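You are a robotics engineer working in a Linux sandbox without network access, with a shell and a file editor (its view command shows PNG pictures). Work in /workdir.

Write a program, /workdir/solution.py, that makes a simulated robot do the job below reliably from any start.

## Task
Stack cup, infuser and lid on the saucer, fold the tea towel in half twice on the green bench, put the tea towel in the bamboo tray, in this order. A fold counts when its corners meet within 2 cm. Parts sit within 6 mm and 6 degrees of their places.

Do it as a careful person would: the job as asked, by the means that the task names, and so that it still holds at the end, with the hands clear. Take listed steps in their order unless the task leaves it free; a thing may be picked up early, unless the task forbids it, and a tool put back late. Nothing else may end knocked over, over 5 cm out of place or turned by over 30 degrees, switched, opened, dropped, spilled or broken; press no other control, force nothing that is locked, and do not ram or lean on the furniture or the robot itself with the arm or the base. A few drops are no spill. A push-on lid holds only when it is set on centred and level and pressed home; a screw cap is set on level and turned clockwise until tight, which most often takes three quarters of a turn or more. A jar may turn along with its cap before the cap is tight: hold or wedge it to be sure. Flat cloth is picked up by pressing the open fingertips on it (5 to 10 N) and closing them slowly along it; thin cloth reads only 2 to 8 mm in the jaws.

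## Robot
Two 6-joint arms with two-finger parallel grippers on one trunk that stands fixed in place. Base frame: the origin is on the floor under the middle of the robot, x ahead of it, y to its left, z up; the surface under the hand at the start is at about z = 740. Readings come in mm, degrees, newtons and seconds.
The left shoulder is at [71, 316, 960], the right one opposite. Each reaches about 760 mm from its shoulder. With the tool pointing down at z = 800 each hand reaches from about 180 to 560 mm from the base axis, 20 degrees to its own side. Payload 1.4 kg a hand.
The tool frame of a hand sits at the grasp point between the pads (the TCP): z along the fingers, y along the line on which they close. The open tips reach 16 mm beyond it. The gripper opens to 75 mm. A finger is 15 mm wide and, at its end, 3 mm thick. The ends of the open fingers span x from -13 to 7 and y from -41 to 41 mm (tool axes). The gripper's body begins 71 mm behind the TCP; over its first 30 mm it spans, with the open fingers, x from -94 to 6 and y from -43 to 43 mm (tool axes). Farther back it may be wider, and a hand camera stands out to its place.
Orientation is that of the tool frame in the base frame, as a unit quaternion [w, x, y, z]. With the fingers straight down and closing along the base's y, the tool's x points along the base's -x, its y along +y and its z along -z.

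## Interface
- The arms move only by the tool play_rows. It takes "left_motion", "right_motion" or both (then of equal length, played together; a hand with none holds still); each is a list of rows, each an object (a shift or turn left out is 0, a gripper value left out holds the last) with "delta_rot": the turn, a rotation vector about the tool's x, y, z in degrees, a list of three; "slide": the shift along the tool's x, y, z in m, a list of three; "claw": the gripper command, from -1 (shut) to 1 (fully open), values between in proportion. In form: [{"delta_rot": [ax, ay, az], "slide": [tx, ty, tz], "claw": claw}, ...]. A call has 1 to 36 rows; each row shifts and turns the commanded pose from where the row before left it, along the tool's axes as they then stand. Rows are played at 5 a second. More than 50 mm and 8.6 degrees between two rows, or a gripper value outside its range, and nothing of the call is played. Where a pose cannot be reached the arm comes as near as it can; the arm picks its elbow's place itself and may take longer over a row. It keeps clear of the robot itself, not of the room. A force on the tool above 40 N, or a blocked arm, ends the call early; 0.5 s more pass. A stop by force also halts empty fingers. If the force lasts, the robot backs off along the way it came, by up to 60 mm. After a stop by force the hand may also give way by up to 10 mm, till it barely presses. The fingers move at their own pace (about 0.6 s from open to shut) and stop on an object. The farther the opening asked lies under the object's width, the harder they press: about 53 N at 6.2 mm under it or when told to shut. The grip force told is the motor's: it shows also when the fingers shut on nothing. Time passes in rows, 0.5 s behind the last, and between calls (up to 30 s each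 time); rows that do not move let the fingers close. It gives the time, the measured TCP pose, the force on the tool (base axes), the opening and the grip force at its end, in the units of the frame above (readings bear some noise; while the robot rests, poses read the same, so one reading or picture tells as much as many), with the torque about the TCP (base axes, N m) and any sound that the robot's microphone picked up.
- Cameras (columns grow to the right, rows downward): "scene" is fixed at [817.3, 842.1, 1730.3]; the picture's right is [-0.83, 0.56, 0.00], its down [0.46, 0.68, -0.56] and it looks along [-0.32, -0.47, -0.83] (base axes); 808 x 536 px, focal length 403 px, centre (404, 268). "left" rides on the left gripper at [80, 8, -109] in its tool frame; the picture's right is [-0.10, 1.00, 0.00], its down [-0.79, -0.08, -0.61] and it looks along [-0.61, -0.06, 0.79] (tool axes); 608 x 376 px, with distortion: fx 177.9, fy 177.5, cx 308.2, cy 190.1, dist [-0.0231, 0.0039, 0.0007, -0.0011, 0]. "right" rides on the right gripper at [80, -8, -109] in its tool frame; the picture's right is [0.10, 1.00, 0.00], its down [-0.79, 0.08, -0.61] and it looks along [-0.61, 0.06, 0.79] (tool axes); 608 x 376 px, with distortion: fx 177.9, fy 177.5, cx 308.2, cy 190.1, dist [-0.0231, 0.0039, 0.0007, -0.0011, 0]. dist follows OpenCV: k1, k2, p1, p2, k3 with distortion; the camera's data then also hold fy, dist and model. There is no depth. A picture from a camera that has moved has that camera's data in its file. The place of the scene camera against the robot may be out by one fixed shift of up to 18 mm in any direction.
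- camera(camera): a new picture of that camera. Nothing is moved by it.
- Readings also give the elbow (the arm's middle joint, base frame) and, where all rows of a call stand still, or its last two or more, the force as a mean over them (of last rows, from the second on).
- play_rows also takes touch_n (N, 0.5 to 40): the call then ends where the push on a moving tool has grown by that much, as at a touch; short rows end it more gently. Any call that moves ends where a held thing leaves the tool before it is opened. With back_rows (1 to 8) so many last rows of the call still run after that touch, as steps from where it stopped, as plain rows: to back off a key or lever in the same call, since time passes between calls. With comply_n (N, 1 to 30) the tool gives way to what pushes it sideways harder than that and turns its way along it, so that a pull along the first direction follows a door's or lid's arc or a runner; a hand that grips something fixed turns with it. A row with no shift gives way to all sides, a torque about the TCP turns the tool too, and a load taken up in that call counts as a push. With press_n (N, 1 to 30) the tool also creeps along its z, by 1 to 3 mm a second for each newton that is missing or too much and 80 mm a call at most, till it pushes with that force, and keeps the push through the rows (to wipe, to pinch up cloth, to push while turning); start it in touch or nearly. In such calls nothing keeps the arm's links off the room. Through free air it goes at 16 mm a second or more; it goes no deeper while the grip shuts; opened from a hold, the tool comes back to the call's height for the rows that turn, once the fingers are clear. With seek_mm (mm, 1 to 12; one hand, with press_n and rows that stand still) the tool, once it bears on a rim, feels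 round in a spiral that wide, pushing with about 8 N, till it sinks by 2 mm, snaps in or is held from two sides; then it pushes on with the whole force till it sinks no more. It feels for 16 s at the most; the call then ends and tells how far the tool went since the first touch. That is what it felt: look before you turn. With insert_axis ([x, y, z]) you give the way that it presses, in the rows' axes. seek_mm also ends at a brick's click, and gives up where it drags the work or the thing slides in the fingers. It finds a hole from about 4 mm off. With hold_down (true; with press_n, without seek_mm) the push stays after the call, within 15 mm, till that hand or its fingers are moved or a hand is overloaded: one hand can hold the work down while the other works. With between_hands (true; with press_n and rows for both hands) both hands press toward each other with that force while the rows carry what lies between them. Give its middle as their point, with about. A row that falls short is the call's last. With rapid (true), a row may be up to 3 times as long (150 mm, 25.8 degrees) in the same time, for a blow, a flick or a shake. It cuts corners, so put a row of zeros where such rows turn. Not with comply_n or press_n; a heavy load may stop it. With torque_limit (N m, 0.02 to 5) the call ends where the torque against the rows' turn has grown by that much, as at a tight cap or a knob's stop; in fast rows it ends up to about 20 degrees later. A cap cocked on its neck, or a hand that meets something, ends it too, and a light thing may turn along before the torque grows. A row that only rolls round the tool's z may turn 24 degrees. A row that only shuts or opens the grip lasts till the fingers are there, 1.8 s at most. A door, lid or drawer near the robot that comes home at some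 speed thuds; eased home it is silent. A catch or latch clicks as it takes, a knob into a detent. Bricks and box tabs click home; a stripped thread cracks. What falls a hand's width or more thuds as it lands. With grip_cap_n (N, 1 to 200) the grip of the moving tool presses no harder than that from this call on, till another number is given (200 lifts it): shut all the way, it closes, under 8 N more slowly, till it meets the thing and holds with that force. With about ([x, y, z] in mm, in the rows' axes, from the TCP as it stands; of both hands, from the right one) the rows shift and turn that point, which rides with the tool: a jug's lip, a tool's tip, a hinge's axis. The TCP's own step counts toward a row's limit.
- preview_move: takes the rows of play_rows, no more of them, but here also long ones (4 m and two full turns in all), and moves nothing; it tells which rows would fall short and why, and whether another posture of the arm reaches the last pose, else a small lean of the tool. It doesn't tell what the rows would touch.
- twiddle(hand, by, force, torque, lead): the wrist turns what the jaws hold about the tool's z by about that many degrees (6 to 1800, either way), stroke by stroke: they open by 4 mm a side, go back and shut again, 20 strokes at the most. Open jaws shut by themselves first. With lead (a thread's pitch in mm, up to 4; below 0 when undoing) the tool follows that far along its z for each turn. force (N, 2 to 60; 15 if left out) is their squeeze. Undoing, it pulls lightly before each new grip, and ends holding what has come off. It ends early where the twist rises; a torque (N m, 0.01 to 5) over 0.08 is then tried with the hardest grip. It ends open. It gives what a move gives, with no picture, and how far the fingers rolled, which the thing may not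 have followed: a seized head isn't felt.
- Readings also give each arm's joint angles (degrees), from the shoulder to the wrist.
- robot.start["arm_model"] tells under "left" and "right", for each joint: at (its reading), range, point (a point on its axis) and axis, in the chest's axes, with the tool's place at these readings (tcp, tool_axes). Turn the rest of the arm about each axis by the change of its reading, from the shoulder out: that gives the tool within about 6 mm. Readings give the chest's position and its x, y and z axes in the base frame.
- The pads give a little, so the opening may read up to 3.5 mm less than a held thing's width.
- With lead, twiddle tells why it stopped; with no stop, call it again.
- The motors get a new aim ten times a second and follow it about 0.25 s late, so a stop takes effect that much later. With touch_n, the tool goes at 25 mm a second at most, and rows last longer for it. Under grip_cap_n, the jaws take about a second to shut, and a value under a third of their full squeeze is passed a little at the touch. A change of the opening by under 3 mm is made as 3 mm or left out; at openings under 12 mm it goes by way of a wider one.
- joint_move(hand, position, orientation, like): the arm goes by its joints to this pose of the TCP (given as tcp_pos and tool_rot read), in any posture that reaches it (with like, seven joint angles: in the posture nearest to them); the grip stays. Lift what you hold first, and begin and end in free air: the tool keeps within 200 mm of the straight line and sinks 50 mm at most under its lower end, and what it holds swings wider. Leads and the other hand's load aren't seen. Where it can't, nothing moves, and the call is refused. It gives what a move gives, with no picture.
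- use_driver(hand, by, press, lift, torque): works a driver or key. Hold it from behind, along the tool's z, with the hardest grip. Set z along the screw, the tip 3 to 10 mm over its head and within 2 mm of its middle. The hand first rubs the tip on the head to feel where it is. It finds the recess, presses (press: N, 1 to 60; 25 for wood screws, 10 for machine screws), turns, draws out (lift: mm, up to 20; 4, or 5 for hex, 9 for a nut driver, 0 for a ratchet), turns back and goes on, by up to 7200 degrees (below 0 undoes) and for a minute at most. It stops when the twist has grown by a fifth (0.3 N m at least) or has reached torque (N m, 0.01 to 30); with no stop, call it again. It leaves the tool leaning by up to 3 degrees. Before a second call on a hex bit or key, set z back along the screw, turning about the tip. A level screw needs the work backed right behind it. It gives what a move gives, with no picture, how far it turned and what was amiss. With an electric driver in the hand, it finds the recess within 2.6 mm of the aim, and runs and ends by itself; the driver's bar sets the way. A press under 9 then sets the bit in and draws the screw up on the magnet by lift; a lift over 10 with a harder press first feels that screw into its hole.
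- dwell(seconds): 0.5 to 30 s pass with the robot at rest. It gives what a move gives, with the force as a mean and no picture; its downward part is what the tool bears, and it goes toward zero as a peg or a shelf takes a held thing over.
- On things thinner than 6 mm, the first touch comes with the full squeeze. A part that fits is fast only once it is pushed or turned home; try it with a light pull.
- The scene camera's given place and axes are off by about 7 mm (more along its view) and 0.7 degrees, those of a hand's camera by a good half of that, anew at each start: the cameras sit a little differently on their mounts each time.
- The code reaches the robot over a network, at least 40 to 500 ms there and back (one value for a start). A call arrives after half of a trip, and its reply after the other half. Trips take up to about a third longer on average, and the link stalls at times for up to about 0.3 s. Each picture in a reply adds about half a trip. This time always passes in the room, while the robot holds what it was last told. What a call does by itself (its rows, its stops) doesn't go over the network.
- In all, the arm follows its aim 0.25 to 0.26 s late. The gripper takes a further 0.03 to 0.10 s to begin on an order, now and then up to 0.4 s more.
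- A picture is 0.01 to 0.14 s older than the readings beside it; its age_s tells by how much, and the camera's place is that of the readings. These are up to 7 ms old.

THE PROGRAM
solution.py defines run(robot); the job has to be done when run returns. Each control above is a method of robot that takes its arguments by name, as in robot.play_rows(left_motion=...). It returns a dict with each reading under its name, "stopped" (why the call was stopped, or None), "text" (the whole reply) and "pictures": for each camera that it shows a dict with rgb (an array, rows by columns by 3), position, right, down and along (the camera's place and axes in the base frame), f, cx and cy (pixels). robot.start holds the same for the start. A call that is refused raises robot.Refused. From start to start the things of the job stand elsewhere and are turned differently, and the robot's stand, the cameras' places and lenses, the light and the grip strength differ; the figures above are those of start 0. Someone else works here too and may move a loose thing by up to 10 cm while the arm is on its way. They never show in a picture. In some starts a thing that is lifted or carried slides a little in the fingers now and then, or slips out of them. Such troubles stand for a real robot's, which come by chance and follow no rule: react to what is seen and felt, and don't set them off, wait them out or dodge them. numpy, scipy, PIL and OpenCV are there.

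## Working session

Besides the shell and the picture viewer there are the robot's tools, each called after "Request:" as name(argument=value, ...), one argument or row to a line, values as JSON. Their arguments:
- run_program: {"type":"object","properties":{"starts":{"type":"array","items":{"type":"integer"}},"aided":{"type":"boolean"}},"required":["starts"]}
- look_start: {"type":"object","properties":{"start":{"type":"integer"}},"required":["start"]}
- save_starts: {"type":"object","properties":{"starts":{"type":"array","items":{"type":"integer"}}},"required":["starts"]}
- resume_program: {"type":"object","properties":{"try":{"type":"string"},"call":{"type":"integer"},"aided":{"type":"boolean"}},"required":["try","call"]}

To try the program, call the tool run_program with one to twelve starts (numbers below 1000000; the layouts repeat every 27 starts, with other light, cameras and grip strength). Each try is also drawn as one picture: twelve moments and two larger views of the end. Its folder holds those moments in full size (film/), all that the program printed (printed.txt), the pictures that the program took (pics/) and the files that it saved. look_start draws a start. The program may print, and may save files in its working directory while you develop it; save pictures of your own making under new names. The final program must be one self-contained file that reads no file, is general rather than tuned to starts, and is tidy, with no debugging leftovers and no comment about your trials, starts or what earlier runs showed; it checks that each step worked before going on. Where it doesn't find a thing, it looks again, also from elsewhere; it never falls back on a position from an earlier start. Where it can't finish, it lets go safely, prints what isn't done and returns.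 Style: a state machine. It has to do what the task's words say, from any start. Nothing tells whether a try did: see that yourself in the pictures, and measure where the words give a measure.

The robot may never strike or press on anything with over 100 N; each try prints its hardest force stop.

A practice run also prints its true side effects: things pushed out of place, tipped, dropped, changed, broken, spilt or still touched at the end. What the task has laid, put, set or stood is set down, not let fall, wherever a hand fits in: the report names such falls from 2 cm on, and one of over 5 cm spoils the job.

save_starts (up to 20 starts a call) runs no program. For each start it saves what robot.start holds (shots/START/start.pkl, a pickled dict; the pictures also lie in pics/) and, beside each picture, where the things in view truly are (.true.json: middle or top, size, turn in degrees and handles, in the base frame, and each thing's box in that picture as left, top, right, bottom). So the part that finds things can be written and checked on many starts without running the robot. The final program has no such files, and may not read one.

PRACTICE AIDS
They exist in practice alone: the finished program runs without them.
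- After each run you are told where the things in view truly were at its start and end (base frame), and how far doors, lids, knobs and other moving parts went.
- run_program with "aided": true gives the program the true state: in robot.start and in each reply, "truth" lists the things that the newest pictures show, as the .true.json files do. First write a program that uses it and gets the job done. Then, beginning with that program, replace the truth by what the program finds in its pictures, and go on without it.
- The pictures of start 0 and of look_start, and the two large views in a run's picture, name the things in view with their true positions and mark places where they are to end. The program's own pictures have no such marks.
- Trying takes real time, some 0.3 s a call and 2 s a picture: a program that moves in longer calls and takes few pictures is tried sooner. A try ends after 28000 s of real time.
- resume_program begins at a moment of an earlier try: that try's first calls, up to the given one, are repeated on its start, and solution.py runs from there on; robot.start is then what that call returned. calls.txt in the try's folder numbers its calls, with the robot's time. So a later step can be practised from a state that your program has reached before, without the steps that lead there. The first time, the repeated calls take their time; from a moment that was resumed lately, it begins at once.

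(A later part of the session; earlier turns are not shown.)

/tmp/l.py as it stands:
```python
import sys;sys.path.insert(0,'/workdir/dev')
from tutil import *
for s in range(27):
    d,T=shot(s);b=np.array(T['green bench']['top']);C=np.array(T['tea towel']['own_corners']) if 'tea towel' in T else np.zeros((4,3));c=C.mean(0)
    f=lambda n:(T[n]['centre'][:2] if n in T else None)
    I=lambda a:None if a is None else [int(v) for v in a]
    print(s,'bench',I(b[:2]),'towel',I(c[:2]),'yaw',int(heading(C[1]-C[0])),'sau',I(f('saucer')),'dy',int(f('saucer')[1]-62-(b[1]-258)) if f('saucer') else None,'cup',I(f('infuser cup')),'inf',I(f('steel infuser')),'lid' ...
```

```bash
cd /workdir; cat src/c_parts.py src/e_body.py
```

```text
# ---------------------------------------------------------------------------- the tea set

def rings(*circles, step=1):
    return np.vstack([radius * CIRCLE[::step] + height * UP for radius, height in circles])


def upright(point):
    return Pose(np.array(point, float), np.eye(3))


def slant(pose):
    return np.degrees(np.arccos(np.clip(pose.R[2, 2], -1, 1)))


class Part:
    """A round part. Its pose has the origin in the middle of its foot and z along its axis.

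    shape: circles (radius, height) whose hull is the part. outlines: (colour, circles) whose
    hulls show as edges of that colour. patches: (colour, points) that it shows from any side,
    with x leading away from the camera. seat: the height of its foot in the finished stack."""

    def __init__(self, name, seat, shape, outlines, patches):
        self.name, self.seat = name, seat
        self.radius, self.height = np.max(shape, axis=0)
        self.hull = rings(*shape, step=3)
        self.outlines = [(colour, rings(*circles)) for colour, circles in outlines]
        around = (self.radius + 9) * CIRCLE[::4]
        around[:, 2] = (around[:, 0] > 0) * max(z for r, z in shape if r > 0.7 * self.radius)
        self.patches = [(colour, 1, points) for colour, points in patches]
        self.patches.append((patches[0][0], 0, around))

    def likeness(self, pictures, places, level):
        """For each place, from 0 to 1, how much the pictures show this part standing there."""
        score = np.ones(len(places))
        for colour, wanted, points in self.patches:
            hits, seen = np.full(len(places), 0.02), np.full(len(places), 0.1)
            for picture in pictures:
                away = unit(places - picture.pose.p[:2])
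                axes = np.stack([away, away[:, ::-1] * [-1, 1]], 1)
                xy = places[:, None] + np.einsum("sk,pkd->psd", points[:, :2], axes)
                z = np.broadcast_to(level + points[:, 2:], xy.shape[:2] + (1,))
                pixels = picture.project(np.concatenate([xy, z], -1))
                clear = sample(picture.clear, pixels)
                match = 1 - abs(wanted - sample(getattr(picture, colour), pixels))
                hits += (clear * match).mean(1)
                seen += clear.mean(1)
            score *= hits / seen
        return score

    def search(self, pictures, places, level=BENCH_Z):
        """The likeliest of some places for the part to stand at, and its likeness there."""
        middles = np.c_[places, np.full(len(places), level + 0.7 * self.height)]
        bare = [sample(picture.green * picture.clear, picture.project(middles))
                for picture in pictures]
        places = places[np.mean(bare, axis=0) <= max(0.6, np.min(bare))]
        score = self.likeness(pictures, places, level)
        return upright([*places[np.argmax(score)], level]), score.max()

    def edges(self, picture, pose, reach):
        """The points of the part whose edges a picture shows, those edges' pixels and normals,
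        and how many points were in plain view."""
        found, seen = [], 0
        for colour, points in self.outlines:
            pixels = picture.project(pose.apply(points)).astype(np.float32)
            rim = points[cv2.convexHull(pixels, returnPoints=False)[:, 0]]
            beside = pose.apply([rim + unit(np.cross(UP, rim)), rim + unit(rim - points.mean(0))])
            own = getattr(picture, colour)
            rows, pixels, normal = picture.edges(pose.apply(rim), beside, own, 1 - own, reach,
                                                 width=2.0)
            found.append((rim[rows], pixels, normal))
            seen += (picture.sees(pose.apply(rim)) > 0.5).sum()
        return *(np.vstack(column) for column in zip(*found)), seen

    def fit(self, pictures, pose, sideways, upward, tilt):
        """Refine a pose, which may be off by about so much, on the part's edges.

        Returns the pose and the share of the edges in view that bear it out."""
        prior = np.diag((np.array([sideways, sideways, upward, tilt, tilt, 0.01]) / 2) ** -2)
        middle = upright(0.7 * self.height * UP)

        def moved(twist):
            return (pose @ middle).nudged(twist) @ middle.inverse()

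        def residuals(twist):
            return np.concatenate([
                ((picture.project(moved(twist).apply(points)) - pixels) * normal).sum(1)
                for picture, (points, pixels, normal, _) in zip(pictures, found)])

        twist = np.zeros(6)
        for reach, scale in ((8, 3.0), (4, 1.5), (2, 0.6)):
            found = [self.edges(picture, moved(twist), reach) for picture in pictures]
            if sum(len(edges[0]) for edges in found) < 12:
                return pose, 0.0
            twist = robust_fit(residuals, twist, 0, prior, scale)[0]
        return moved(twist), (abs(residuals(twist)) < 1).sum() / sum(edges[3] for edges in found)

    def hide(self, pictures, pose):
        for picture in pictures:
            if (picture.pose.inverse().apply(pose.apply(self.hull))[:, 2] > 10).all():
                picture.hide(pose.apply(self.hull), 1)


SAUCER = Part("saucer", 0.0, [(34, 0), (62, 15), (62, 17)],
              [("teal", [(61.5, 15.5), (61.5, 17)])],
              [("teal", rings((55, 14), (44, 10), step=4))])
CUP = Part("cup", 5.0, [(30, 0), (35.5, 10), (35.5, 72)],
           [("warm", [(31.8, 72)]), ("teal", [(30, 0), (35, 10), (35.5, 72)])],
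           [("warm", rings((22, 72), (8, 72), step=8)),
            ("teal", np.vstack([34 * CIRCLE[24:49:4] + z * UP for z in (35, 50, 65)]))])
INFUSER = Part("infuser", 33.0, [(26.5, 0), (36, 44), (36, 46), (28.5, 58)],
               [("warm", [(36, 45), (36, 46), (28.5, 58)])],
               [("grey", rings((31, 46), step=4)), ("grey", rings((16, 58), step=8))])
LID = Part("lid", 86.5, [(25, 0), (31, 5), (31, 8), (8.5, 31)],
           [("teal", [(31, 6), (31, 8), (7.5, 31)])],
           [("teal", rings((25, 8), (13, 12), step=6))])
STACK = (SAUCER, CUP, INFUSER, LID)
HANDLE = np.array([[45, 0, 57], [54, 0, 56], [60, 0, 47], [61, 0, 36], [55, 0, 24], [45, 0, 18]])


def find_handle(pictures, cup):
    """The heading of the cup's handle. The cup's body has to be hidden in the pictures."""
    angles = np.arange(0, 360, 5)
    points = np.array([cup.apply(HANDLE @ rot_z(angle).T) for angle in angles])
    score = sum((picture.sees(points) * (sample(picture.teal, picture.project(points)) - 0.4)).sum(1)
                for picture in pictures)
    return angles[np.argmax(gaussian_filter1d(score, 1.0, mode="wrap"))]


# ---------------------------------------------------------------------------- moving and looking

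ROW_TIME = 0.2
ROWS_PER_CALL = 36
JOINT_SPEED = 55.0


class Trouble(Exception):
    """A step did not go as planned."""


class Block(namedtuple("Block", "middle half rounding top")):
    """Something to keep clear of: a box with rounded sides that reaches up to a height."""

    def gaps(self, some):
        aside = norm(np.maximum(abs(some[:, :2] - self.middle[:2]) - self.half, 0)) - self.rounding
        above = some[:, 2] - self.top
        outside = np.hypot(np.maximum(aside, 0), np.maximum(above, 0))
        return outside + np.minimum(np.maximum(aside, above), 0) - some[:, 3]


BENCH_BLOCK = Block(np.zeros(2), 5000.0, 0.0, BENCH_Z)
TRUNK_BLOCKS = [Block(BEAM.mean(0), np.ptp(BEAM, axis=0)[:2] / 2, 0.0, BEAM[:, 2].max()),
                *(Block(SHOULDER[hand], 0.0, 52.0, 1000.0) for hand in HANDS)]


def room_for(hand, pose, opening, blocks, fingers=True):
    """How far the hand and its wrist keep from the trunk and from these blocks."""
    some = balls(hand, pose, opening)[0 if fingers else 2 * len(FINGER_BALLS):TOOL_BALLS + 3]
    return min(block.gaps(some).min() for block in blocks + TRUNK_BLOCKS)


def swing(hand, start, goal, arch, count):
    """Poses on the way from start to goal by the joints, with the arm raised midway by arch."""
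    q0, q1 = inverse(hand, start)[0], inverse(hand, goal)[0]
    path = []
    for t in np.linspace(0, 1, count + 1)[1:-1]:
        lift = arch * np.sin(np.pi * t) ** 0.7 * np.array([0, -1, 0, 0.5, 0, 0])
        q = np.clip(q0 + (q1 - q0) * t + lift, JOINT_LOW + 3, JOINT_HIGH - 3)
        path.append(forward(hand, q)[0])
    return path + [goal]


def claw(opening):
    return float(np.clip(2 * opening / FULL_OPENING - 1, -1, 1))


def row(start, end, opening=None):
    """The row that leads from one pose to the next."""
    step = start.inverse() @ end
    grip = {} if opening is None else {"claw": claw(opening)}
    return {"slide": (step.p / 1000).tolist(), "delta_rot": turn_of(step.R).tolist(), **grip}


def camera_pose(data):
    u, _, v = np.linalg.svd(np.c_[data["right"], data["down"], data["along"]])
    return Pose(np.array(data["position"], float), u @ v)


class Body:
    """Both arms and all cameras, spoken to in the corrected frame."""

    def __init__(self, robot):
        self.robot, self.state = robot, robot.start
        self.chroma = {}
        pictures = robot.start["pictures"]
        scene = Picture(pictures["scene"], camera_pose(pictures["scene"]))
        scene.hide_beam()
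        self.calibration = Calibration(find_bench(scene))
        for name in ("scene",) + HANDS:
            self.develop(name, pictures[name])

    def read(self, hand):
        w, x, y, z = self.state[hand + "_tool_rot"]
        return Pose(np.array(self.state[hand + "_tcp_pos"], float),
                    Rotation.from_quat([x, y, z, w]).as_matrix())

    def pose(self, hand):
        return self.calibration.true_pose(hand, self.read(hand))

    def opening(self, hand):
        return self.state[hand + "_width"]

    def look(self, name):
        return self.develop(name, self.robot.camera(camera=name)["pictures"][name])

    def develop(self, name, data):
        """Make a Picture of a camera's data, and learn from it where that camera is."""
        calibration, read = self.calibration, camera_pose(data)
        if name != "scene":
            read = Pose(self.read(name).p, read.R @ CAMERA_MOUNT[name].R.T)
        pose = calibration.camera(name, read)(calibration.x[calibration.PART[name]])
        picture = Picture(data, pose, self.chroma.get(name))
        self.chroma[name] = picture.bench_chroma
        if name != "scene":
            if self.opening(name) > FULL_OPENING - 2 and not calibration.knows_mount(name):
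                calibration.fit_fingers(name, picture, self.opening(name))
            picture.hide_hand(calibration.mount(name), self.opening(name))
        picture.hide_beam()
        for hand in HANDS:
            if hand != name:
                picture.hide_balls(balls(hand, self.pose(hand), self.opening(hand)))
        calibration.fit_bench(name, read, picture)
        return picture

    def play(self, rows, **options):
        """Play rows of equal length for one hand or both. Returns why they stopped early."""
        for first in range(0, len(next(iter(rows.values()))), ROWS_PER_CALL):
            motions = {hand + "_motion": some[first:first + ROWS_PER_CALL]
                       for hand, some in rows.items()}
            self.state = self.robot.play_rows(**motions, **options)
            if self.state["stopped"]:
                return self.state["stopped"]
            if "out of reach" in self.state["text"]:
                return "out of reach"
        return None

    def reads(self, paths):
        """The paths as the arms would read them, each from where its hand stands."""
        return {hand: [self.read(hand)] + [self.calibration.read_pose(hand, pose) for pose in path]
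                for hand, path in paths.items()}

    def can(self, paths):
        """Whether the robot would get through these waypoints without meeting itself."""
        motions = {hand + "_motion": [row(a, b) for a, b in zip(poses, poses[1:])]
                   for hand, poses in self.reads(paths).items()}
        return "fall short" not in self.robot.preview_move(**motions)["text"]

    def move(self, paths, speed=200.0, spin=38.0, opening=None, **options):
        """Lead the hands through their waypoints, in step with each other."""
        reads = self.reads(paths)
        twists = {hand: np.array([a.twist_to(b) for a, b in zip(poses, poses[1:])])
                  for hand, poses in reads.items()}
        seconds = 1e-3
        for hand, poses in reads.items():
            joints = np.diff([inverse(hand, pose)[0] for pose in poses], axis=0)
            seconds = np.maximum(seconds, np.max([norm(twists[hand][:, :3]) / speed,
                                                  norm(twists[hand][:, 3:]) / spin,
                                                  abs(joints).max(1) / JOINT_SPEED], axis=0))
        clock = np.r_[0, np.cumsum(seconds)]
        ticks = np.linspace(0, clock[-1], 1 + int(np.ceil(clock[-1] / ROW_TIME)))
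        progress = np.interp(ticks, clock, np.arange(len(clock)))
        legs = np.minimum(progress.astype(int), len(seconds) - 1)
        rows = {}
        for hand, poses in reads.items():
            steps = [poses[k].nudged((t - k) * twists[hand][k]) for t, k in zip(progress, legs)]
            rows[hand] = [row(a, b, opening) for a, b in zip(steps, steps[1:])]
        return self.play(rows, **options)

    def lead(self, paths, **options):
        """Move, and take an early stop for trouble."""
        stopped = self.move(paths, **options)
        if stopped:
            raise Trouble(f"the arm stopped ({stopped})")

    def settle(self, goals, tolerance=1.0, tries=3):
        """Work off what sag and friction have left between the hands and their goals."""
        for _ in range(tries):
            off = {hand: [goal] for hand, goal in goals.items()
                   if norm(self.pose(hand).p - goal.p) > tolerance}
            if not off or self.move(off, speed=60.0):
                return

    def travel(self, goals, blocks, opening=None):
        """Swing empty hands to their goals, in an arch that is as high as it has to be."""
        blocks = blocks + [BENCH_BLOCK]
        for arch in (0, 6, 12, 20, 30, 42):
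            paths = {hand: swing(hand, self.pose(hand), goal, arch, 12)
                     for hand, goal in goals.items()}
            for hand, path in paths.items():
                room = [room_for(hand, pose, self.opening(hand), blocks)
                        for pose in [self.pose(hand)] + path]
                if min(room) < min(25, room[0] - 2, room[-1] - 2):
                    break
            else:
                if self.can(paths):
                    return self.lead(paths, opening=opening)
        raise Trouble("no free way for the arm")

    def grip(self, hands, opening, pace=12.0, **options):
        """Open or shut the fingers by so many mm a row."""
        for _ in range(5):
            count = max(2, int(max(abs(self.opening(hand) - opening) for hand in hands) / pace))
            rows = {hand: [{"claw": claw(width), "delta_rot": [0, 0, 0.02 * (-1) ** k]} for k, width
                           in enumerate(np.linspace(self.opening(hand), opening, count + 1)[1:])]
                    + [{}] * 2 for hand in hands}
            if not self.play(rows, **options):
                return
```

```bash
cd /workdir; cat src/f_stack.py solution.py dev/build.py dev/hooks.py dev/rec.py dev/tutil.py
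```

```text
# ---------------------------------------------------------------------------- stacking

Grip = namedtuple("Grip", "radius depth opening release widths")
GRIPS = {CUP: Grip(33.5, 22.0, 30.0, 24.0, (0.8, 9.0)),
         INFUSER: Grip(0.0, 9.0, 72.0, 69.0, (51.0, 67.0)),
         LID: Grip(0.0, 13.0, 45.0, 36.0, (10.0, 20.0))}
FINGERTIP = np.array([[5.5, 0, 16], [-8.0, 0, 16]])
HOVER = 60.0
SWINGS = (0, 15, -15, 30, -30, 50, -50, 70, -70, 90, -90)


def grip_pose(part, yaw, tilt, side):
    """The tool's pose on a part that stands at the origin: on its middle, or on its rim."""
    grip, R = GRIPS[part], pointing_down(yaw, tilt)
    lowest = (FINGERTIP @ R.T)[:, 2].min()
    middle = R @ [-1.5 - 0.15 * grip.depth, 0, TIP - 0.5 * grip.depth]
    return Pose(np.r_[side * grip.radius * R[:2, 1] - middle[:2],
                      part.height - grip.depth - lowest], R)


class Stacker:
    """Finds the parts of the tea set and sets them on each other with the left hand."""

    hand = "left"

    def __init__(self, body):
        self.body = body
        self.where = {}
        self.handle = 0.0
        self.stacked = 1
        self.held = None

    @property
    def part(self):
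        return STACK[self.stacked]

    @property
    def base(self):
        return STACK[self.stacked - 1]

    def blocks(self, *but):
        """The parts as things to keep clear of."""
        blocks = [Block(pose.p, 0.0, part.radius, pose.p[2] + part.height)
                  for part, pose in self.where.items() if part not in but]
        if CUP in self.where and CUP not in but:
            cup = self.where[CUP].p
            blocks.append(Block(cup + 50 * towards(self.handle), 0.0, 17.0, cup[2] + 62))
        return blocks

    def find_all(self, pictures):
        """Find the stack so far and the loose parts."""
        plan = Plan(self.body.calibration.bench.p, BENCH_HALF - 15, 5.0)
        places = plan.xy.reshape(-1, 2)
        for part in (SAUCER, CUP, LID, INFUSER):
            if part in STACK[1:self.stacked]:
                pose = upright(at(self.where[SAUCER].p, part.seat))
            else:
                pose, likeness = part.search(pictures, places)
                if likeness < 0.35:
                    raise Trouble(f"the {part.name} is not to be seen")
                pose = part.fit(pictures, pose, 8, 0.5, 0.1)[0]
                places = places[norm(places - pose.p[:2]) > part.radius + 20]
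            self.where[part] = pose
            part.hide(pictures, pose)
            if part is CUP:
                self.handle = find_handle(pictures, pose)

    def track(self, part, picture, around):
        """Find a part again in a picture, within so many mm of where it was."""
        was = self.where[part]
        places = Plan(was.p, (around, around), 4.0).xy.reshape(-1, 2)
        for other, pose in self.where.items():
            if other is not part and norm(pose.p[:2] - was.p[:2]) > 40:
                places = places[norm(places - pose.p[:2]) > other.radius + 20]
        pose, likeness = part.search([picture], places, was.p[2])
        pose, share = part.fit([picture], pose, 8, 4, 1)
        note("track", part.name, likeness, share, pose.p - was.p)
        if likeness < 0.25 or share < 0.25:
            raise Trouble(f"the {part.name} is not where it was")
        self.where[part] = upright(pose.p)
        return norm(pose.p[:2] - was.p[:2])

    def strain(self, tool, rise, opening):
        """How awkward it is to take a pose and to rise from it; infinite where it can't be done."""
        poses = [tool, tool.shifted(rise * UP)]
        if not all(in_reach(self.hand, pose, 3.0) for pose in poses):
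            return np.inf
        others = self.blocks(self.part, *STACK[:self.stacked])
        room = min(room_for(self.hand, tool, opening, others) + 4, room_for(
            self.hand, tool, opening, self.blocks(self.part) + [BENCH_BLOCK], fingers=False))
        if room < 5:
            return np.inf
        stretch = max(inverse(self.hand, pose)[1] for pose in poses)
        q = inverse(self.hand, tool)[0]
        return 2 * max(0, 30 - room) + max(0, stretch + 35) + 0.1 * (abs(q[4] - 90) + abs(q[5]))

    def ways_to_seat(self, held):
        """Poses of the part in its seat, turned so that the hand gets there; the best first."""
        seat = self.where[self.base].p + (self.part.seat - self.base.seat) * UP
        yaw = bearing(self.hand, seat) - heading(held.inverse().R[:, 1]) + 90
        poses = [Pose(seat, rot_z(yaw + more)) for more in SWINGS]
        ways = [(self.strain(pose @ held.inverse(), self.entry() + 30, GRIPS[self.part].release),
                 pose) for pose in poses]
        return sorted(ways, key=lambda way: way[0])

    def entry(self):
        """How far the part goes into the one under it."""
        return self.base.seat + self.base.height - self.part.seat

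    def choose_grip(self):
        """The tool's pose on the part with which both taking it and seating it come easiest."""
        part, foot = self.part, self.where[self.part]
        choices = []
        for tilt in range(0, 67, 3):
            for side in (1, -1) if part is CUP else (0,):
                seating = self.ways_to_seat(grip_pose(part, 0, tilt, side).inverse())[0][0]
                for more in SWINGS if np.isfinite(seating) else ():
                    yaw = bearing(self.hand, foot.p) + more
                    if part is not CUP or abs(wrap(yaw + 90 * side - self.handle)) > 65:
                        grip = grip_pose(part, yaw, tilt, side)
                        taking = self.strain(foot @ grip, HOVER, GRIPS[part].opening)
                        choices.append((taking + seating + 0.6 * tilt, grip, (tilt, more, side)))
        choices.sort(key=lambda choice: choice[0])
        for strain, grip, what in choices[:12]:
            tool = foot @ grip
            if np.isfinite(strain) and self.body.can({self.hand: swing(
                    self.hand, self.body.pose(self.hand), tool.shifted(HOVER * UP), 20, 8) + [tool]}):
                note("grip", part.name, what, strain)
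                return grip
        raise Trouble(f"the {part.name} is out of reach")

    def take(self):
        """Grip the next part and lift it a little."""
        body, hand, part = self.body, self.hand, self.part
        grip, tool = GRIPS[part], self.choose_grip()

        def over(height):
            return (self.where[part] @ tool).shifted(height * UP)

        body.travel({hand: over(HOVER)}, self.blocks(), grip.opening)
        picture = body.look(hand)
        if self.track(part, picture, 130) > 20:
            if part is CUP:
                part.hide([picture], self.where[part])
                self.handle = find_handle([picture], self.where[part])
            raise Trouble(f"the {part.name} has been moved")
        for _ in range(3):
            body.lead({hand: [over(grip.depth + 10)]}, speed=80)
            moved = self.track(part, body.look(hand), 130)
            if moved > 20:
                raise Trouble(f"the {part.name} has been moved")
            if moved < 4:
                break
        body.settle({hand: over(grip.depth + 5)})
        body.lead({hand: [over(0)]}, speed=40)
        body.settle({hand: over(0)}, 1.2, 2)
        note("at grip", body.pose(hand).p - over(0).p)
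        body.grip([hand], 0, 6.0)
        self.held = body.pose(hand).inverse() @ self.where[part]
        note("closed", body.opening(hand), body.pose(hand).p - over(0).p)
        self.check_grip()
        lifted = max(self.where[part].p[2], BENCH_Z) + 25 - self.where[part].p[2]
        body.lead({hand: [body.pose(hand).shifted(lifted * UP)]}, speed=60)
        self.see_held()

    def check_grip(self):
        low, high = GRIPS[self.part].widths
        if not low < self.body.opening(self.hand) < high:
            raise Trouble(f"the {self.part.name} is not in the grip")

    def see_held(self):
        """Measure how the part sits in the hand. Returns the picture, with the part hidden."""
        self.check_grip()
        picture = self.body.look(self.hand)
        tool = self.body.pose(self.hand)
        pose, share = self.part.fit([picture], tool @ self.held, 3, 3, 4)
        note("held", self.part.name, share, (tool @ self.held).twist_to(pose))
        if share < 0.2:
            raise Trouble(f"the {self.part.name} has shifted in the grip")
        self.held, self.where[self.part] = tool.inverse() @ pose, pose
        self.part.hide([picture], pose)
        if self.part is CUP:
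            self.cup_yaw = pose
        return picture

    def carrying(self, goal, height):
        """The part's poses on its way to a goal: level at this height, then up beside the goal."""
        start = self.body.pose(self.hand) @ self.held
        way = goal.p[:2] - start.p[:2]
        clear = self.part.radius + SAUCER.radius
        share = np.clip(1 - clear / norm(way), 0, 1)
        corners = np.array([start.p, at(start.p, height), at(start.p[:2] + share * way, height),
                            at(start.p[:2] + share * way, max(height, goal.p[2] - BENCH_Z)),
                            at(goal.p, max(height, goal.p[2] - BENCH_Z)), goal.p])
        along = np.r_[0, np.cumsum(norm(np.diff(corners, axis=0)) + 1e-3)]
        marks = np.unique(np.r_[along, np.linspace(0, along[-1], 14)])[1:]
        spin = start.twist_to(goal)[3:]
        return [Pose(np.array([np.interp(mark, along, column) for column in corners.T]),
                     turn(spin * mark / along[-1]) @ start.R) for mark in marks]

    def carry(self):
        """Bring the part over its seat, no higher than the way asks for."""
        hand, part, others = self.hand, self.part, self.blocks(self.part)
        for strain, seat in self.ways_to_seat(self.held)[:5]:
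            for height in (25, 45, 75, 95, 115) if np.isfinite(strain) else ():
                feet = self.carrying(seat.shifted((self.entry() + 22) * UP), height)
                path = [foot @ self.held.inverse() for foot in feet]
                skirt = rings((65 if part is CUP else part.radius, 0), (0, 0), step=6)
                load = np.vstack([np.c_[foot.apply(skirt), np.zeros(len(skirt))] for foot in feet])
                if (all(block.gaps(load).min() > 7 for block in others)
                        and all(in_reach(hand, pose, 0.0) for pose in path)
                        and min(room_for(hand, pose, self.body.opening(hand), others)
                                for pose in path) > 5 and self.body.can({hand: path})):
                    note("carry", height, strain)
                    self.body.lead({hand: path}, speed=130, spin=30)
                    return seat.R
        raise Trouble(f"no free way for the {part.name}")

    def seat(self):
        """Carry the held part to the stack, line it up, lower it and let go."""
        body, hand, part, base = self.body, self.hand, self.part, self.base

        def over(height):
            foot = self.where[base].p + (part.seat - base.seat + height) * UP
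            return Pose(foot, turned) @ self.held.inverse()

        for _ in range(3):
            turned = self.carry()
            picture = self.see_held()
            was = self.where[base]
            pose, share = base.fit([picture], was, 5, 3, 1)
            note("base", base.name, share, pose.p - was.p)
            if share > 0.25:
                self.where[base] = upright(pose.p)
                break
            self.follow_stack([picture, body.look("scene")])
        for _ in range(4):
            body.lead({hand: [over(self.entry() + 6)]}, speed=50)
            body.settle({hand: over(self.entry() + 6)}, 1.0, 2)
            pose, share = base.fit([self.see_held()], self.where[base], 3, 1.5, 1)
            note("base", base.name, share, pose.p - self.where[base].p)
            self.where[base] = upright(pose.p)
            off = over(self.entry() + 6).p - body.pose(hand).p
            note("off", off)
            if norm(off[:2]) < 1.5:
                break
        for height in (self.entry() / 2 + 2, -4):
            body.move({hand: [over(height)]}, speed=30)
            note("down", body.pose(hand).p - over(0).p, body.state[hand + "_wrist_force"])
        self.see_held()
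        body.grip([hand], GRIPS[part].release, 5.0)
        self.held = None
        body.lead({hand: [body.pose(hand).shifted(50 * UP)]}, speed=60)
        self.where[part] = upright(self.where[base].p + (part.seat - base.seat) * UP)
        pose, share = part.fit([body.look(hand)], self.where[part], 4, 3, 4)
        note("seated", share, pose.p - self.where[part].p, slant(pose))
        self.where[part] = upright(pose.p)
        self.stacked += 1

    def follow_stack(self, pictures):
        """Find the saucer anew, and with it what stands on it."""
        places = Plan(self.where[SAUCER].p, (130, 130), 4.0).xy.reshape(-1, 2)
        pose, likeness = SAUCER.search(pictures, places)
        if likeness < 0.3:
            raise Trouble("the saucer is not where it was")
        pose = SAUCER.fit(pictures, pose, 8, 1, 0.1)[0]
        for part in STACK[:self.stacked]:
            self.where[part] = upright(at(pose.p, part.seat))
import sys;sys.path.insert(0,'/workdir/dev')
from core import *
from rec import Rec
import hooks,traceback
def run(robot):
    r=Rec(robot);hooks.CTX['rec']=r;b=r.body=Body(r);s=Stacker(b)
    def survey():
        pics=[]
        for x,z,tl,yw in((300,980,0,0),(400,950,28,15)):
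            b.travel({'left':Pose(np.array([x,300.,z]),pointing_down(yw,tl)),'right':Pose(np.array([x,-300.,z]),pointing_down(-yw,tl))},s.blocks(),75)
            pics+=[b.look('left'),b.look('scene')]
        s.find_all(pics);note('found',[w.p for w in s.where.values()],s.handle)
    try:
        survey();tries=0
        while s.stacked<4 and tries<4:
            try: s.take();s.seat()
            except Trouble as t:
                note('TROUBLE',t,b.opening('left'));tries+=1;b.look('left');b.look('scene')
                if s.held is not None and b.opening('left')>1: break
                s.held=None;b.move({'left':[b.pose('left').shifted(40*UP)]},opening=45);survey()
        b.move({'left':[b.pose('left').shifted(30*UP)]});b.look('left');b.look('scene')
    except Exception: traceback.print_exc(file=sys.stdout)
    r.save()
import glob,sys,re
src=''.join(open(f).read() for f in sorted(glob.glob('/workdir/src/[a-z]_*.py')))
open('/workdir/dev/core.py','w').write(src+'\nfrom hooks import note\n')
if len(sys.argv)>1:
    import ast
    lines=src.split('\n');drop=set()
    for n in ast.walk(ast.parse(src)):
        if isinstance(n,ast.Expr) and isinstance(n.value,ast.Call) and getattr(n.value.func,'id','')=='note': drop|=set(range(n.lineno-1,n.end_lineno))
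    open('/workdir/solution.py','w').write('\n'.join(l for i,l in enumerate(lines) if i not in drop))
"""Development only: notes and truth."""
import numpy as np
CTX={}
def fmt(a):
    if isinstance(a,(float,np.floating)): return f'{a:.2f}'
    if isinstance(a,(np.ndarray,list)):
        try: return str(np.round(np.asarray(a,float),1).tolist()).replace(' ','')
        except Exception: return str(a)
    return str(a)
def note(*a):
    r=CTX.get('rec')
    if r is not None: r.tag=str(a[0])
    if CTX.get('quiet'): return
    if r is None: return print(*map(fmt,a))
    line=' '.join([f"[{len(r.log)} {r.last['t']:.0f}]",*map(fmt,a)])
    open('notes.txt','a').write(line+'\n')
    if str(a[0]).isupper(): print(line)
"""Recorder proxy for experiments."""
import pickle,time,numpy as np
class Rec:
    def __init__(s,robot):
        s.r=robot;s.start=robot.start;s.Refused=robot.Refused;s.log=[];s.pics=[];s.last=robot.start;s.tag='';s.truth=robot.start.get('truth');s.t0=time.time();s.body=None
    def __getattr__(s,name):
        f=getattr(s.r,name)
        def g(**k):
            r=f(**k)
            if 'truth' in r: s.truth=r['truth']
            if 't' in r: s.last=r
            s.log.append((name,k,{a:b for a,b in r.items() if a!='pictures'},s.tag))
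            if name=='camera':
                c=k['camera'];p=dict(r['pictures'][c]);p.update(cam=c,tag=s.tag,call=len(s.log),truth=r.get('truth'),state={a:b for a,b in s.last.items() if a not in('pictures','truth')})
                if s.body is not None: p['x']=s.body.calibration.x.copy();p['P']=s.body.calibration.P.copy();p['chroma']=dict(s.body.chroma)
                s.pics.append(p)
            return r
        return g
    def things(s):
        t=s.truth;t=t['things'] if isinstance(t,dict) and 'things' in t else t
        return {x['name']:x for x in t}
    def show(s,tag,*hands):
        r=s.last;o=f"[{len(s.log)}] {tag} t={r['t']} real={time.time()-s.t0:.0f}"
        for h in hands: o+=f" | {h[0]} {s.body.pose(h).p.round(1)} F={r[h+'_wrist_force']} w={r[h+'_width']} g={r[h+'_grasp_force']}"
        print(o,r['stopped'] or '')
    def save(s): pickle.dump({'log':s.log,'pics':s.pics,'start':s.start},open('data.pkl','wb'))
import sys,pickle,json,time;sys.path.insert(0,'/workdir/dev')
from core import *
np.set_printoptions(precision=2,suppress=True,linewidth=200)
def campose(p):
    u,_,v=np.linalg.svd(np.c_[p['right'],p['down'],p['along']]);return Pose(np.array(p['position']),u@v)
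def readpose(st,h,p=None):
    R=Rotation.from_quat(st[h+'_tool_rot'],scalar_first=True).as_matrix()
    return Pose(np.array(st[h+'_tcp_pos']),R)
def shot(s):
    d=pickle.load(open(f'/workdir/shots/{s}/start.pkl','rb'));T={}
    for c in['scene','left','right']:
        T.update({x['name']:x for x in json.load(open(f'/workdir/shots/{s}/pics/000_{c}.true.json'))['things']})
    return d,T
def tr(r):
    t=r['truth'] if isinstance(r,dict) and 'truth' in r else r;t=t['things'] if isinstance(t,dict) and 'things' in t else t
    return {x['name']:x for x in t}
def grid(ims,cols,name='/tmp/a.png',k=1):
    ims=[np.clip(i,0,255).astype(np.uint8) for i in ims];h=max(i.shape[0] for i in ims);w=max(i.shape[1] for i in ims)
    ims=[np.pad(i if i.ndim==3 else np.dstack([i]*3),((0,h-i.shape[0]),(0,w-i.shape[1]),(0,0))) for i in ims]
    while len(ims)%cols: ims.append(ims[0]*0)
    m=np.vstack([np.hstack(ims[i:i+cols]) for i in range(0,len(ims),cols)])
    if k!=1: m=cv2.resize(m,None,fx=k,fy=k,interpolation=cv2.INTER_AREA if k<1 else cv2.INTER_CUBIC)
    cv2.imwrite(name,m[...,::-1])
def dots(im,uv,col=(255,0,0),r=1):
    for u in np.reshape(uv,(-1,2)): cv2.circle(im,(int(round(np.clip(u[0],-999,9999))),int(round(np.clip(u[1],-999,9999)))),r,col,-1)
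NAMES={'saucer':'SAUCER','infuser cup':'CUP','cup lid':'LID','steel infuser':'INFUSER'}
def true_foot(T,n):
    c=np.array(T[n]['centre'],float);c[2]=T[n]['foot_top_z'][0]
    return c-15*towards(T[n]['yaw']) if n=='infuser cup' else c
def replay(run):
    import glob
    d=pickle.load(open(sorted(glob.glob(f'/workdir/runs/{run}*/data.pkl'),key=len)[0],'rb'));st=d['start']
    class R:pass
    r=R();r.start=st;b=Body(r)
    for p in d['pics']:
        b.state=p['state'];yield b,p,b.develop(p['cam'],p)
def overlay(P,part,pose,k=4,half=70,reach=3,true=None):
    c=P.project(pose.apply([[0,0,part.height/2]]))[0].astype(int);o=c-half
    im=np.pad(np.clip(P.rgb*1.3,0,255).astype(np.uint8),((200,200),(200,200),(0,0)))[o[1]+200:o[1]+200+2*half,o[0]+200:o[0]+200+2*half]
    im=cv2.resize(im,None,fx=k,fy=k,interpolation=cv2.INTER_CUBIC);f=lambda uv:(uv-o+.5)*k-.5
    dots(im,f(P.project(pose.apply(part.contour(P,pose)))),(255,255,0),1)
    if part.mouth: dots(im,f(P.project(pose.apply(rings(part.mouth,step=2)))),(255,255,0),1)
    dots(im,f(part.edges(P,pose,reach)[1]),(255,0,0),1)
    return np.ascontiguousarray(im[::-1,::-1])
```

View /workdir/start0/pics/000_scene.png

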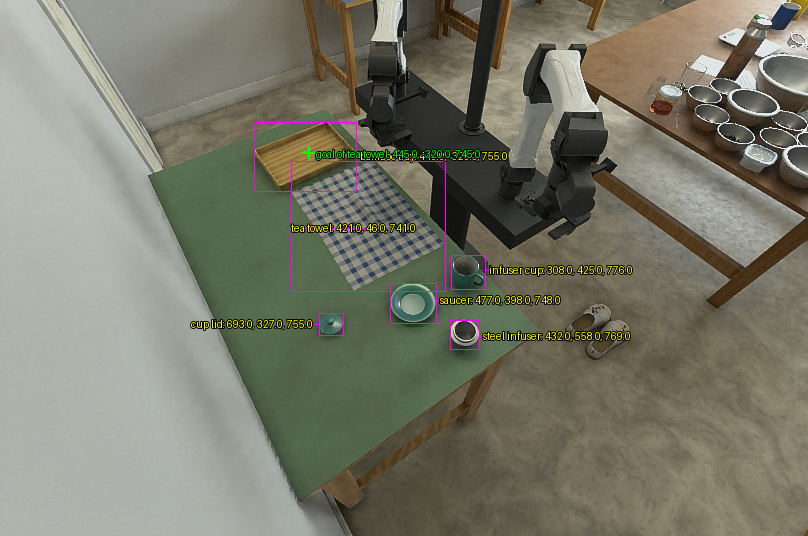

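```bash
cd /workdir; cat /tmp/vc.py; python3 /tmp/l.py | head -40; for s in 3 8 23 12 20 17; do echo == $s; cat runs/042_start$s/notes.txt | cut -c1-150 | tail -32; done
```

```text
# vc RUN calls cols [k]: crops of hand pictures by call number
import sys,glob;sys.path.insert(0,'/workdir/dev')
from tutil import *
ims=[];k=float(sys.argv[4]) if len(sys.argv)>4 else 1.5
for run,calls in zip(sys.argv[1].split(','),sys.argv[2].split('/')):
    d=pickle.load(open(sorted(glob.glob(f'/workdir/runs/{run}*/data.pkl'),key=len)[0],'rb'))
    for c in calls.split(','):
        p=min(d['pics'],key=lambda p:abs(p['call']-int(c)));im=np.clip(np.array(p['rgb'])*1.25,0,255).astype(np.uint8)
        im=im[::-1,::-1][110:290,200:400] if p['cam']!='scene' else cv2.resize(im,(270,180),interpolation=cv2.INTER_AREA)
        im=cv2.resize(im,None,fx=k,fy=k,interpolation=cv2.INTER_CUBIC);cv2.putText(im,f"{run} {p['call']}",(4,14),0,.5,(255,255,0),1);ims.append(im)
grid(ims,int(sys.argv[3]))
0 bench [595, 50] towel [421, 46] yaw -3 sau [477, 398] dy 544 cup [308, 425] inf [432, 558] lid [693, 327] L [174, 531, 1024] R [274, 15, 957]
1 bench [495, -50] towel [337, -51] yaw -2 sau [372, 409] dy 655 cup [217, 299] inf [336, 251] lid [661, 382] L [308, 245, 958] R [274, 5, 958]
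2 bench [545, 50] towel [424, 60] yaw 0 sau [454, 390] dy 536 cup [258, 361] inf [590, 336] lid [391, 543] L [299, 361, 1032] R [271, 26, 958]
3 bench [545, 0] towel [471, 16] yaw 1 sau [475, 334] dy 530 cup [268, 405] inf [715, 350] lid [452, 471] L [351, 294, 978] R [272, -16, 958]
4 bench [545, -200] towel [385, -202] yaw 1 sau [438, 134] dy 530 cup [281, 247] inf [660, 63] lid [560, 215] L [310, 123, 1003] R [294, -157, 1003]
5 bench [595, 50] towel [427, 63] yaw 4 sau [473, 415] dy 561 cup [319, 376] inf [652, 495] lid [688, 261] L [319, 369, 995] R [272, -7, 958]
6 bench [545, -50] towel [429, -54] yaw 0 sau [333, 410] dy 656 cup [327, 246] inf [656, 260] lid [629, 418] L [324, 224, 979] R [268, -55, 1001]
7 bench [545, 50] towel [452, 55] yaw 6 sau [441, 368] dy 514 cup [276, 360] inf [682, 299] lid [537, 513] L [178, 530, 994] R [273, -9, 958]
8 bench [545, -50] towel [397, -29] yaw -3 sau [486, 256] dy 502 cup [264, 371] inf [743, 234] lid [476, 386] L [374, 283, 957] R [322, -86, 958]
9 bench [495, 0] towel [351, 26] yaw -2 sau [403, 325] dy 521 cup [216, 439] inf [615, 293] lid [432, 503] L [321, 286, 1001] R [273, 7, 958]
10 bench [595, 0] towel [443, 15] yaw 3 sau [479, 338] dy 534 cup [338, 399] inf [713, 211] lid [514, 471] L [201, 518, 959] R [272, -20, 959]
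11 bench [495, -50] towel [336, -19] yaw 0 sau [363, 295] dy 541 cup [215, 260] inf [627, 168] lid [457, 450] L [214, 510, 957] R [270, -44, 958]
12 bench [545, -100] towel [390, -106] yaw 0 sau [291, 284] dy 580 cup [503, 393] inf [667, 73] lid [657, 306] L [344, 194, 958] R [268, -54, 984]
13 bench [595, -50] towel [490, -47] yaw 6 sau [355, 435] dy 681 cup [320, 268] inf [667, 305] lid [548, 328] L [360, 251, 958] R [268, -55, 958]
14 bench [595, 0] towel [417, 13] yaw -2 sau [454, 385] dy 581 cup [322, 310] inf [652, 352] lid [570, 512] L [283, 276, 990] R [273, 8, 959]
15 bench [495, -50] towel [341, -20] yaw 3 sau [374, 298] dy 544 cup [215, 325] inf [579, 139] lid [489, 474] L [324, 227, 988] R [270, -24, 959]
16 bench [595, 0] towel [507, -8] yaw 1 sau [516, 313] dy 509 cup [318, 414] inf [720, 327] lid [512, 450] L [307, 302, 1012] R [269, -48, 958]
17 bench [545, 0] towel [378, -2] yaw 1 sau [460, 343] dy 539 cup [242, 377] inf [599, 383] lid [731, 358] L [301, 255, 957] R [273, -22, 958]
18 bench [545, -100] towel [397, -107] yaw 2 sau [483, 215] dy 511 cup [241, 248] inf [700, 361] lid [716, 233] L [325, 224, 958] R [318, -99, 959]
19 bench [545, -50] towel [376, -58] yaw -2 sau [400, 442] dy 688 cup [330, 254] inf [613, 257] lid [542, 420] L [202, 517, 959] R [271, -26, 959]
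20 bench [495, -50] towel [378, -41] yaw -3 sau [359, 265] dy 511 cup [213, 267] inf [640, 184] lid [363, 417] L [336, 204, 978] R [269, -47, 958]
21 bench [595, -100] towel [460, -94] yaw 0 sau [493, 241] dy 537 cup [328, 221] inf [675, 129] lid [557, 397] L [327, 223, 982] R [321, -94, 957]
22 bench [545, 0] towel [459, 31] yaw -14 sau [382, 490] dy 686 cup [291, 305] inf [534, 354] lid [660, 500] L [209, 614, 959] R [273, -1, 959]
23 bench [645, -150] towel [510, -144] yaw 0 sau [557, 174] dy 520 cup [374, 231] inf [737, 51] lid [531, 325] L [261, 462, 957] R [348, -182, 958]
24 bench [595, -100] towel [445, -89] yaw 0 sau [469, 238] dy 534 cup [326, 282] inf [615, 227] lid [602, 385] L [236, 492, 957] R [317, -103, 958]
25 bench [545, -50] towel [387, -20] yaw 1 sau [457, 272] dy 518 cup [269, 379] inf [635, 170] lid [646, 341] L [317, 270, 1004] R [272, -32, 982]
26 bench [495, -100] towel [336, -109] yaw -1 sau [366, 341] dy 637 cup [212, 256] inf [593, 196] lid [615, 346] L [341, 268, 959] R [399, -301, 959]
== 3
[29 24] track cup 0.52 0.57 [-0.3,-0.5,-0.5]
[32 27] at grip [0.6,0.3,-0.4]
[33 34] closed 7.50 [-1.1,0.1,-1.6]
[35 35] held cup 0.37 [5.8,-3.1,-3.1,-2.5,-3.9,-0.0]
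[36 35] carry 45 0.95
[38 38] held cup 0.47 [-3.0,0.1,-0.9,-0.1,2.3,-0.0]
[38 38] base saucer 0.96 [-0.8,1.1,0.8]
[41 41] held cup 0.53 [-2.9,2.1,-0.5,1.6,1.3,0.0]
[41 41] base saucer 0.96 [1.3,-0.1,0.1]
[41 41] off [2.8,-0.3,2.5]
[44 43] held cup 0.55 [-0.9,1.1,0.1,1.0,0.6,-0.0]
[44 43] base saucer 0.96 [-0.2,-0.7,-0.1]
[44 43] off [0.6,-0.8,0.1]
[45 44] down [0.8,0.1,10.6] [3.7,-1.4,-0.9]
[46 46] down [-0.1,-0.8,-1.4] [-1.5,-0.3,2.3]
[47 46] held cup 0.53 [-0.6,0.1,-0.1,0.1,0.4,-0.0]
[50 50] seated 0.54 [0.4,-1.1,2.0] 0.73
[51 50] grip infuser (54, 15, 0) 34.97
[54 54] track infuser 0.57 0.87 [1.6,1.5,1.1]
[56 55] track infuser 0.46 0.00 [126.0,-70.0,0.0]
[56 55] TROUBLE the infuser is not where it was 71.80
[67 62] found [[478.5,338.2,740.1],[478.5,338.2,745.0],[457.6,477.3,740.0],[718.5,354.1,739.9]] 50
[68 62] grip infuser (54, 15, 0) 34.96
[71 67] track infuser 0.58 1.00 [0.3,2.0,0.8]
[73 69] track infuser 0.47 0.08 [55.2,123.6,-4.5]
[73 69] TROUBLE the infuser is not where it was 71.80
[84 77] found [[478.3,337.8,740.1],[478.3,337.8,745.0],[457.6,476.8,740.0],[718.4,353.6,740.0]] 45
[85 77] grip infuser (54, 15, 0) 34.96
[88 82] track infuser 0.50 0.84 [0.9,1.3,1.2]
[90 83] track infuser 0.48 0.09 [43.6,115.9,-3.9]
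[90 83] TROUBLE the infuser is not where it was 71.80
[101 91] found [[478.2,338.1,740.0],[478.2,338.1,745.0],[457.4,477.4,740.0],[718.4,353.9,740.0]] 50
== 8
[9 5] grip cup (0, 15, 1) 0.96
[12 11] track cup 0.41 0.64 [-3.3,-2.3,1.8]
[14 12] track cup 0.31 0.53 [-0.8,0.4,0.2]
[16 15] at grip [0.8,-0.4,0.3]
[17 17] closed 6.20 [0.2,-0.6,-0.3]
[19 19] held cup 0.60 [-1.6,1.1,-1.3,0.1,0.7,0.0]
[20 19] carry 25 0.48
[22 22] held cup 0.51 [0.7,0.8,-0.1,0.8,-0.6,0.0]
[22 22] base saucer 0.88 [-1.4,0.3,0.7]
[25 25] held cup 0.55 [0.2,0.0,-0.1,-0.0,-0.1,-0.0]
[25 25] base saucer 0.78 [0.5,0.4,0.2]
[25 25] off [0.3,1.4,0.5]
[26 26] down [0.8,-0.0,8.1] [0.0,-1.0,-0.6]
[27 28] down [0.2,-0.2,-0.2] [3.9,0.6,8.1]
[28 28] held cup 0.53 [-0.0,0.4,0.0,0.4,-0.0,0.0]
[31 32] seated 0.59 [0.3,-1.2,2.8] 0.60
[32 32] grip infuser (57, 0, 0) 34.20
[35 35] track infuser 0.41 0.16 [71.2,-126.3,1.1]
[35 35] TROUBLE the infuser is not where it was 71.60
[46 43] found [[481.0,257.5,739.9],[481.0,257.5,745.0],[474.2,389.1,740.0],[739.3,233.3,740.0]] 210
[47 43] grip infuser (57, 0, 0) 34.20
[50 48] track infuser 0.41 0.16 [69.9,-131.4,0.9]
[50 48] TROUBLE the infuser is not where it was 71.60
[61 56] found [[481.4,257.6,739.9],[481.4,257.6,745.0],[474.5,389.3,740.0],[739.2,232.9,740.0]] 210
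[62 56] grip infuser (57, 0, 0) 34.20
[65 61] track infuser 0.41 0.16 [71.7,-130.6,1.6]
[65 61] TROUBLE the infuser is not where it was 71.60
[76 69] found [[481.1,257.6,739.8],[481.1,257.6,745.0],[474.1,389.2,739.9],[739.4,233.5,740.0]] 210
[77 69] grip infuser (57, 0, 0) 34.20
[80 75] track infuser 0.41 0.16 [70.6,-131.3,1.3]
[80 75] TROUBLE the infuser is not where it was 71.60
[91 83] found [[481.2,257.8,739.9],[481.2,257.8,745.0],[474.2,389.4,740.0],[739.3,234.0,740.0]] 210
== 23
[29 30] base saucer 0.98 [1.2,0.7,0.7]
[29 30] off [1.6,1.1,1.7]
[32 32] held cup 0.43 [0.0,-0.0,0.0,-0.1,-0.0,0.0]
[32 32] base saucer 0.98 [-1.1,0.2,-0.2]
[32 32] off [-2.1,0.2,-0.4]
[35 34] held cup 0.46 [0.0,-0.0,-0.0,-0.1,0.0,-0.0]
[35 34] base saucer 0.98 [0.5,0.3,0.3]
[35 34] off [0.7,-0.3,1.1]
[36 35] down [0.2,-0.1,11.2] [-0.3,0.6,-0.4]
[37 36] down [1.4,-1.0,-2.8] [-5.1,1.0,0.5]
[38 36] held cup 0.48 [0.8,-0.8,0.2,-0.6,-0.5,-0.0]
[41 40] seated 0.62 [0.6,-0.0,1.4] 0.64
[42 40] grip infuser (63, 15, 0) 84.50
[45 44] track infuser 0.41 0.33 [14.9,-0.9,0.8]
[47 45] track infuser 0.41 0.00 [14.0,10.0,0.0]
[47 45] TROUBLE the infuser is not where it was 71.70
[58 53] found [[551.6,176.3,740.0],[551.6,176.3,745.0],[526.9,327.1,740.1],[732.1,55.0,739.7]] 355
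[59 53] grip infuser (60, 15, 0) 75.82
[62 58] track infuser 0.47 0.47 [13.1,0.8,0.1]
[64 59] track infuser 0.41 0.14 [-12.9,-11.2,-1.3]
[64 59] TROUBLE the infuser is not where it was 71.70
[75 67] found [[552.0,176.0,740.1],[552.0,176.0,745.0],[527.9,326.8,740.1],[732.9,62.3,739.9]] 355
[76 67] grip infuser (60, 15, 0) 73.72
[79 72] track infuser 0.45 0.49 [14.0,0.9,0.2]
[81 73] track infuser 0.41 0.11 [-18.7,-6.0,0.8]
[81 73] TROUBLE the infuser is not where it was 71.70
[92 80] found [[551.8,176.4,740.1],[551.8,176.4,745.0],[527.6,327.1,740.1],[732.9,62.9,739.9]] 355
[93 80] grip infuser (60, 15, 0) 73.51
[96 85] track infuser 0.44 0.46 [13.9,-2.1,0.7]
[98 87] track infuser 0.41 0.25 [-22.7,-3.2,1.1]
[98 87] TROUBLE the infuser has been moved 71.70
[109 94] found [[551.9,176.2,740.2],[551.9,176.2,745.0],[528.2,326.9,740.2],[732.9,62.8,739.9]] 355
== 12
[8 5] found [[278.3,288.1,740.1],[504.4,400.7,740.1],[645.0,312.0,740.4],[654.6,78.3,739.8]] 180
[9 5] grip cup (0, -30, -1) 2.94
[12 10] track cup 0.68 0.60 [-2.2,-0.8,3.0]
[14 11] track cup 0.65 0.66 [-1.1,-0.2,-0.6]
[18 16] at grip [-0.1,-0.6,-2.0]
[19 18] closed 6.50 [1.4,0.6,-1.1]
[21 19] held cup 0.62 [2.6,-2.9,-0.6,-1.1,0.1,0.0]
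[22 19] carry 25 0.62
[24 23] held cup 0.54 [-0.3,0.1,-0.1,0.1,0.3,-0.0]
[24 23] base saucer 0.98 [-1.8,-0.3,1.0]
[27 25] held cup 0.53 [-0.3,0.2,0.0,0.2,0.2,-0.0]
[27 25] base saucer 0.96 [-0.0,0.3,0.1]
[27 25] off [-0.1,0.6,0.3]
[28 26] down [0.3,-0.2,7.8] [0.1,-1.6,-0.8]
[29 27] down [-0.2,0.5,-1.2] [-0.2,-1.6,16.9]
[30 27] held cup 0.50 [0.0,0.6,0.2,0.3,-0.0,-0.0]
[33 31] seated 0.57 [-0.3,-0.1,1.9] 0.50
[34 31] grip infuser (45, 0, 0) 41.36
[37 34] track infuser 0.80 0.95 [2.0,-1.6,0.7]
[39 36] track infuser 0.58 0.58 [-0.1,-0.2,0.6]
[44 40] at grip [0.1,-0.1,-0.3]
[45 44] closed 57.00 [0.7,-0.2,-0.6]
[47 45] held infuser 0.26 [0.2,-0.1,0.1,0.0,0.5,0.0]
[48 45] carry 45 14.48
[50 50] held infuser 0.06 [-0.6,-0.2,-1.0,-2.0,-0.9,0.0]
[50 50] TROUBLE the infuser has shifted in the grip 57.00
== 20
[8 5] found [[363.9,264.3,740.0],[214.0,251.0,740.1],[370.6,417.3,740.3],[646.4,180.8,740.0]] 75
[9 5] grip cup (0, 30, -1) 3.81
[12 10] track cup 0.31 0.66 [-0.4,-0.3,3.1]
[14 12] track cup 0.30 0.76 [-0.0,0.0,0.2]
[18 16] at grip [0.1,-0.1,-0.3]
[19 18] closed 6.10 [0.4,0.3,1.0]
[21 20] held cup 0.59 [-0.0,-2.7,-1.4,-1.2,1.0,-0.0]
[22 20] carry 25 0.73
[24 22] held cup 0.58 [1.4,-0.6,0.2,-0.5,-1.2,0.0]
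[24 22] base saucer 1.00 [-0.6,0.3,1.5]
[28 25] held cup 0.59 [0.2,-0.2,-0.1,-0.2,-0.1,0.0]
[28 25] base saucer 0.98 [0.7,-1.4,0.1]
[28 25] off [2.0,-2.0,1.6]
[30 26] held cup 0.61 [0.3,-0.0,-0.1,-0.1,-0.2,-0.0]
[30 26] base saucer 0.96 [-0.3,-0.2,-0.1]
[30 26] off [-1.0,0.4,0.1]
[31 28] down [-0.3,0.4,8.5] [1.8,0.6,0.0]
[32 29] down [-0.3,0.2,-0.4] [-1.2,-0.9,8.8]
[33 29] held cup 0.57 [0.3,-0.2,-0.1,-0.2,-0.1,-0.0]
[36 33] seated 0.55 [-0.7,0.3,1.7] 0.75
[37 33] grip infuser (36, 0, 0) 21.60
[40 36] track infuser 0.80 0.87 [1.5,1.4,0.2]
[42 38] track infuser 0.79 0.87 [-0.1,-0.9,0.2]
[48 44] at grip [-0.0,0.3,-1.6]
[49 47] closed 69.00 [0.8,1.5,-1.0]
[49 47] TROUBLE the infuser is not in the grip 69.00
== 17
[41 44] closed 57.30 [-0.5,-0.5,-1.0]
[43 46] held infuser 0.70 [0.4,-0.3,0.3,0.0,0.4,0.0]
[44 46] carry 45 0.01
[46 49] held infuser 0.55 [0.8,0.4,-0.3,0.4,-2.3,-0.0]
[46 49] base cup 0.50 [-1.3,0.9,0.3]
[50 52] held infuser 0.66 [0.9,-0.1,-0.4,0.0,-0.4,-0.0]
[50 52] base cup 0.47 [-0.8,0.4,0.2]
[50 52] off [-1.5,0.8,1.8]
[52 54] held infuser 0.67 [0.2,0.1,-0.1,-0.1,-0.1,-0.0]
[52 54] base cup 0.40 [0.0,1.0,-0.1]
[52 54] off [-0.7,0.6,0.6]
[53 56] down [-0.8,0.4,26.0] [0.0,-0.1,0.6]
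[54 58] down [0.6,-0.2,-3.0] [-0.5,-0.3,0.7]
[55 58] held infuser 0.71 [-1.0,-0.4,0.4,-0.4,2.1,-0.0]
[58 62] seated 1.00 [-0.8,-0.8,-1.6] 0.77
[59 62] grip lid (48, 0, 0) 55.98
[62 65] track lid 0.80 0.58 [3.6,1.2,-2.6]
[64 67] track lid 0.71 0.57 [5.5,0.6,-2.0]
[66 68] track lid 0.72 0.50 [-1.5,1.1,0.8]
[72 75] at grip [0.7,0.0,-0.1]
[73 78] closed 16.50 [1.5,-0.4,2.1]
[75 80] held lid 0.53 [-1.6,-0.7,-5.2,0.4,0.2,-0.0]
[76 80] carry 75 0.08
[78 85] held lid 0.52 [1.5,-1.2,-0.5,-1.4,-5.4,0.0]
[78 85] base infuser 0.89 [1.5,1.2,-1.0]
[81 87] held lid 0.26 [0.2,-0.1,0.4,0.0,0.5,0.0]
[81 87] base infuser 0.95 [-0.1,-0.5,-0.1]
[81 87] off [-1.1,-1.0,-0.0]
[82 89] down [-1.3,-0.3,4.2] [0.3,0.3,1.2]
[83 90] down [3.2,0.8,-1.4] [-0.7,0.3,3.8]
[84 90] held lid 0.55 [0.1,0.7,-0.4,1.1,-4.1,-0.0]
[87 94] seated 0.62 [0.6,0.7,-0.3] 2.57
```

```bash
cd /workdir; python3 /tmp/vc.py 042_start3,042_start8,042_start23,042_start12,042_start20,042_start17 54,56/35/45,47/37,39,47,50/40,42/62,64,75,81,84 4 1.9
```

```text
(no output)
```

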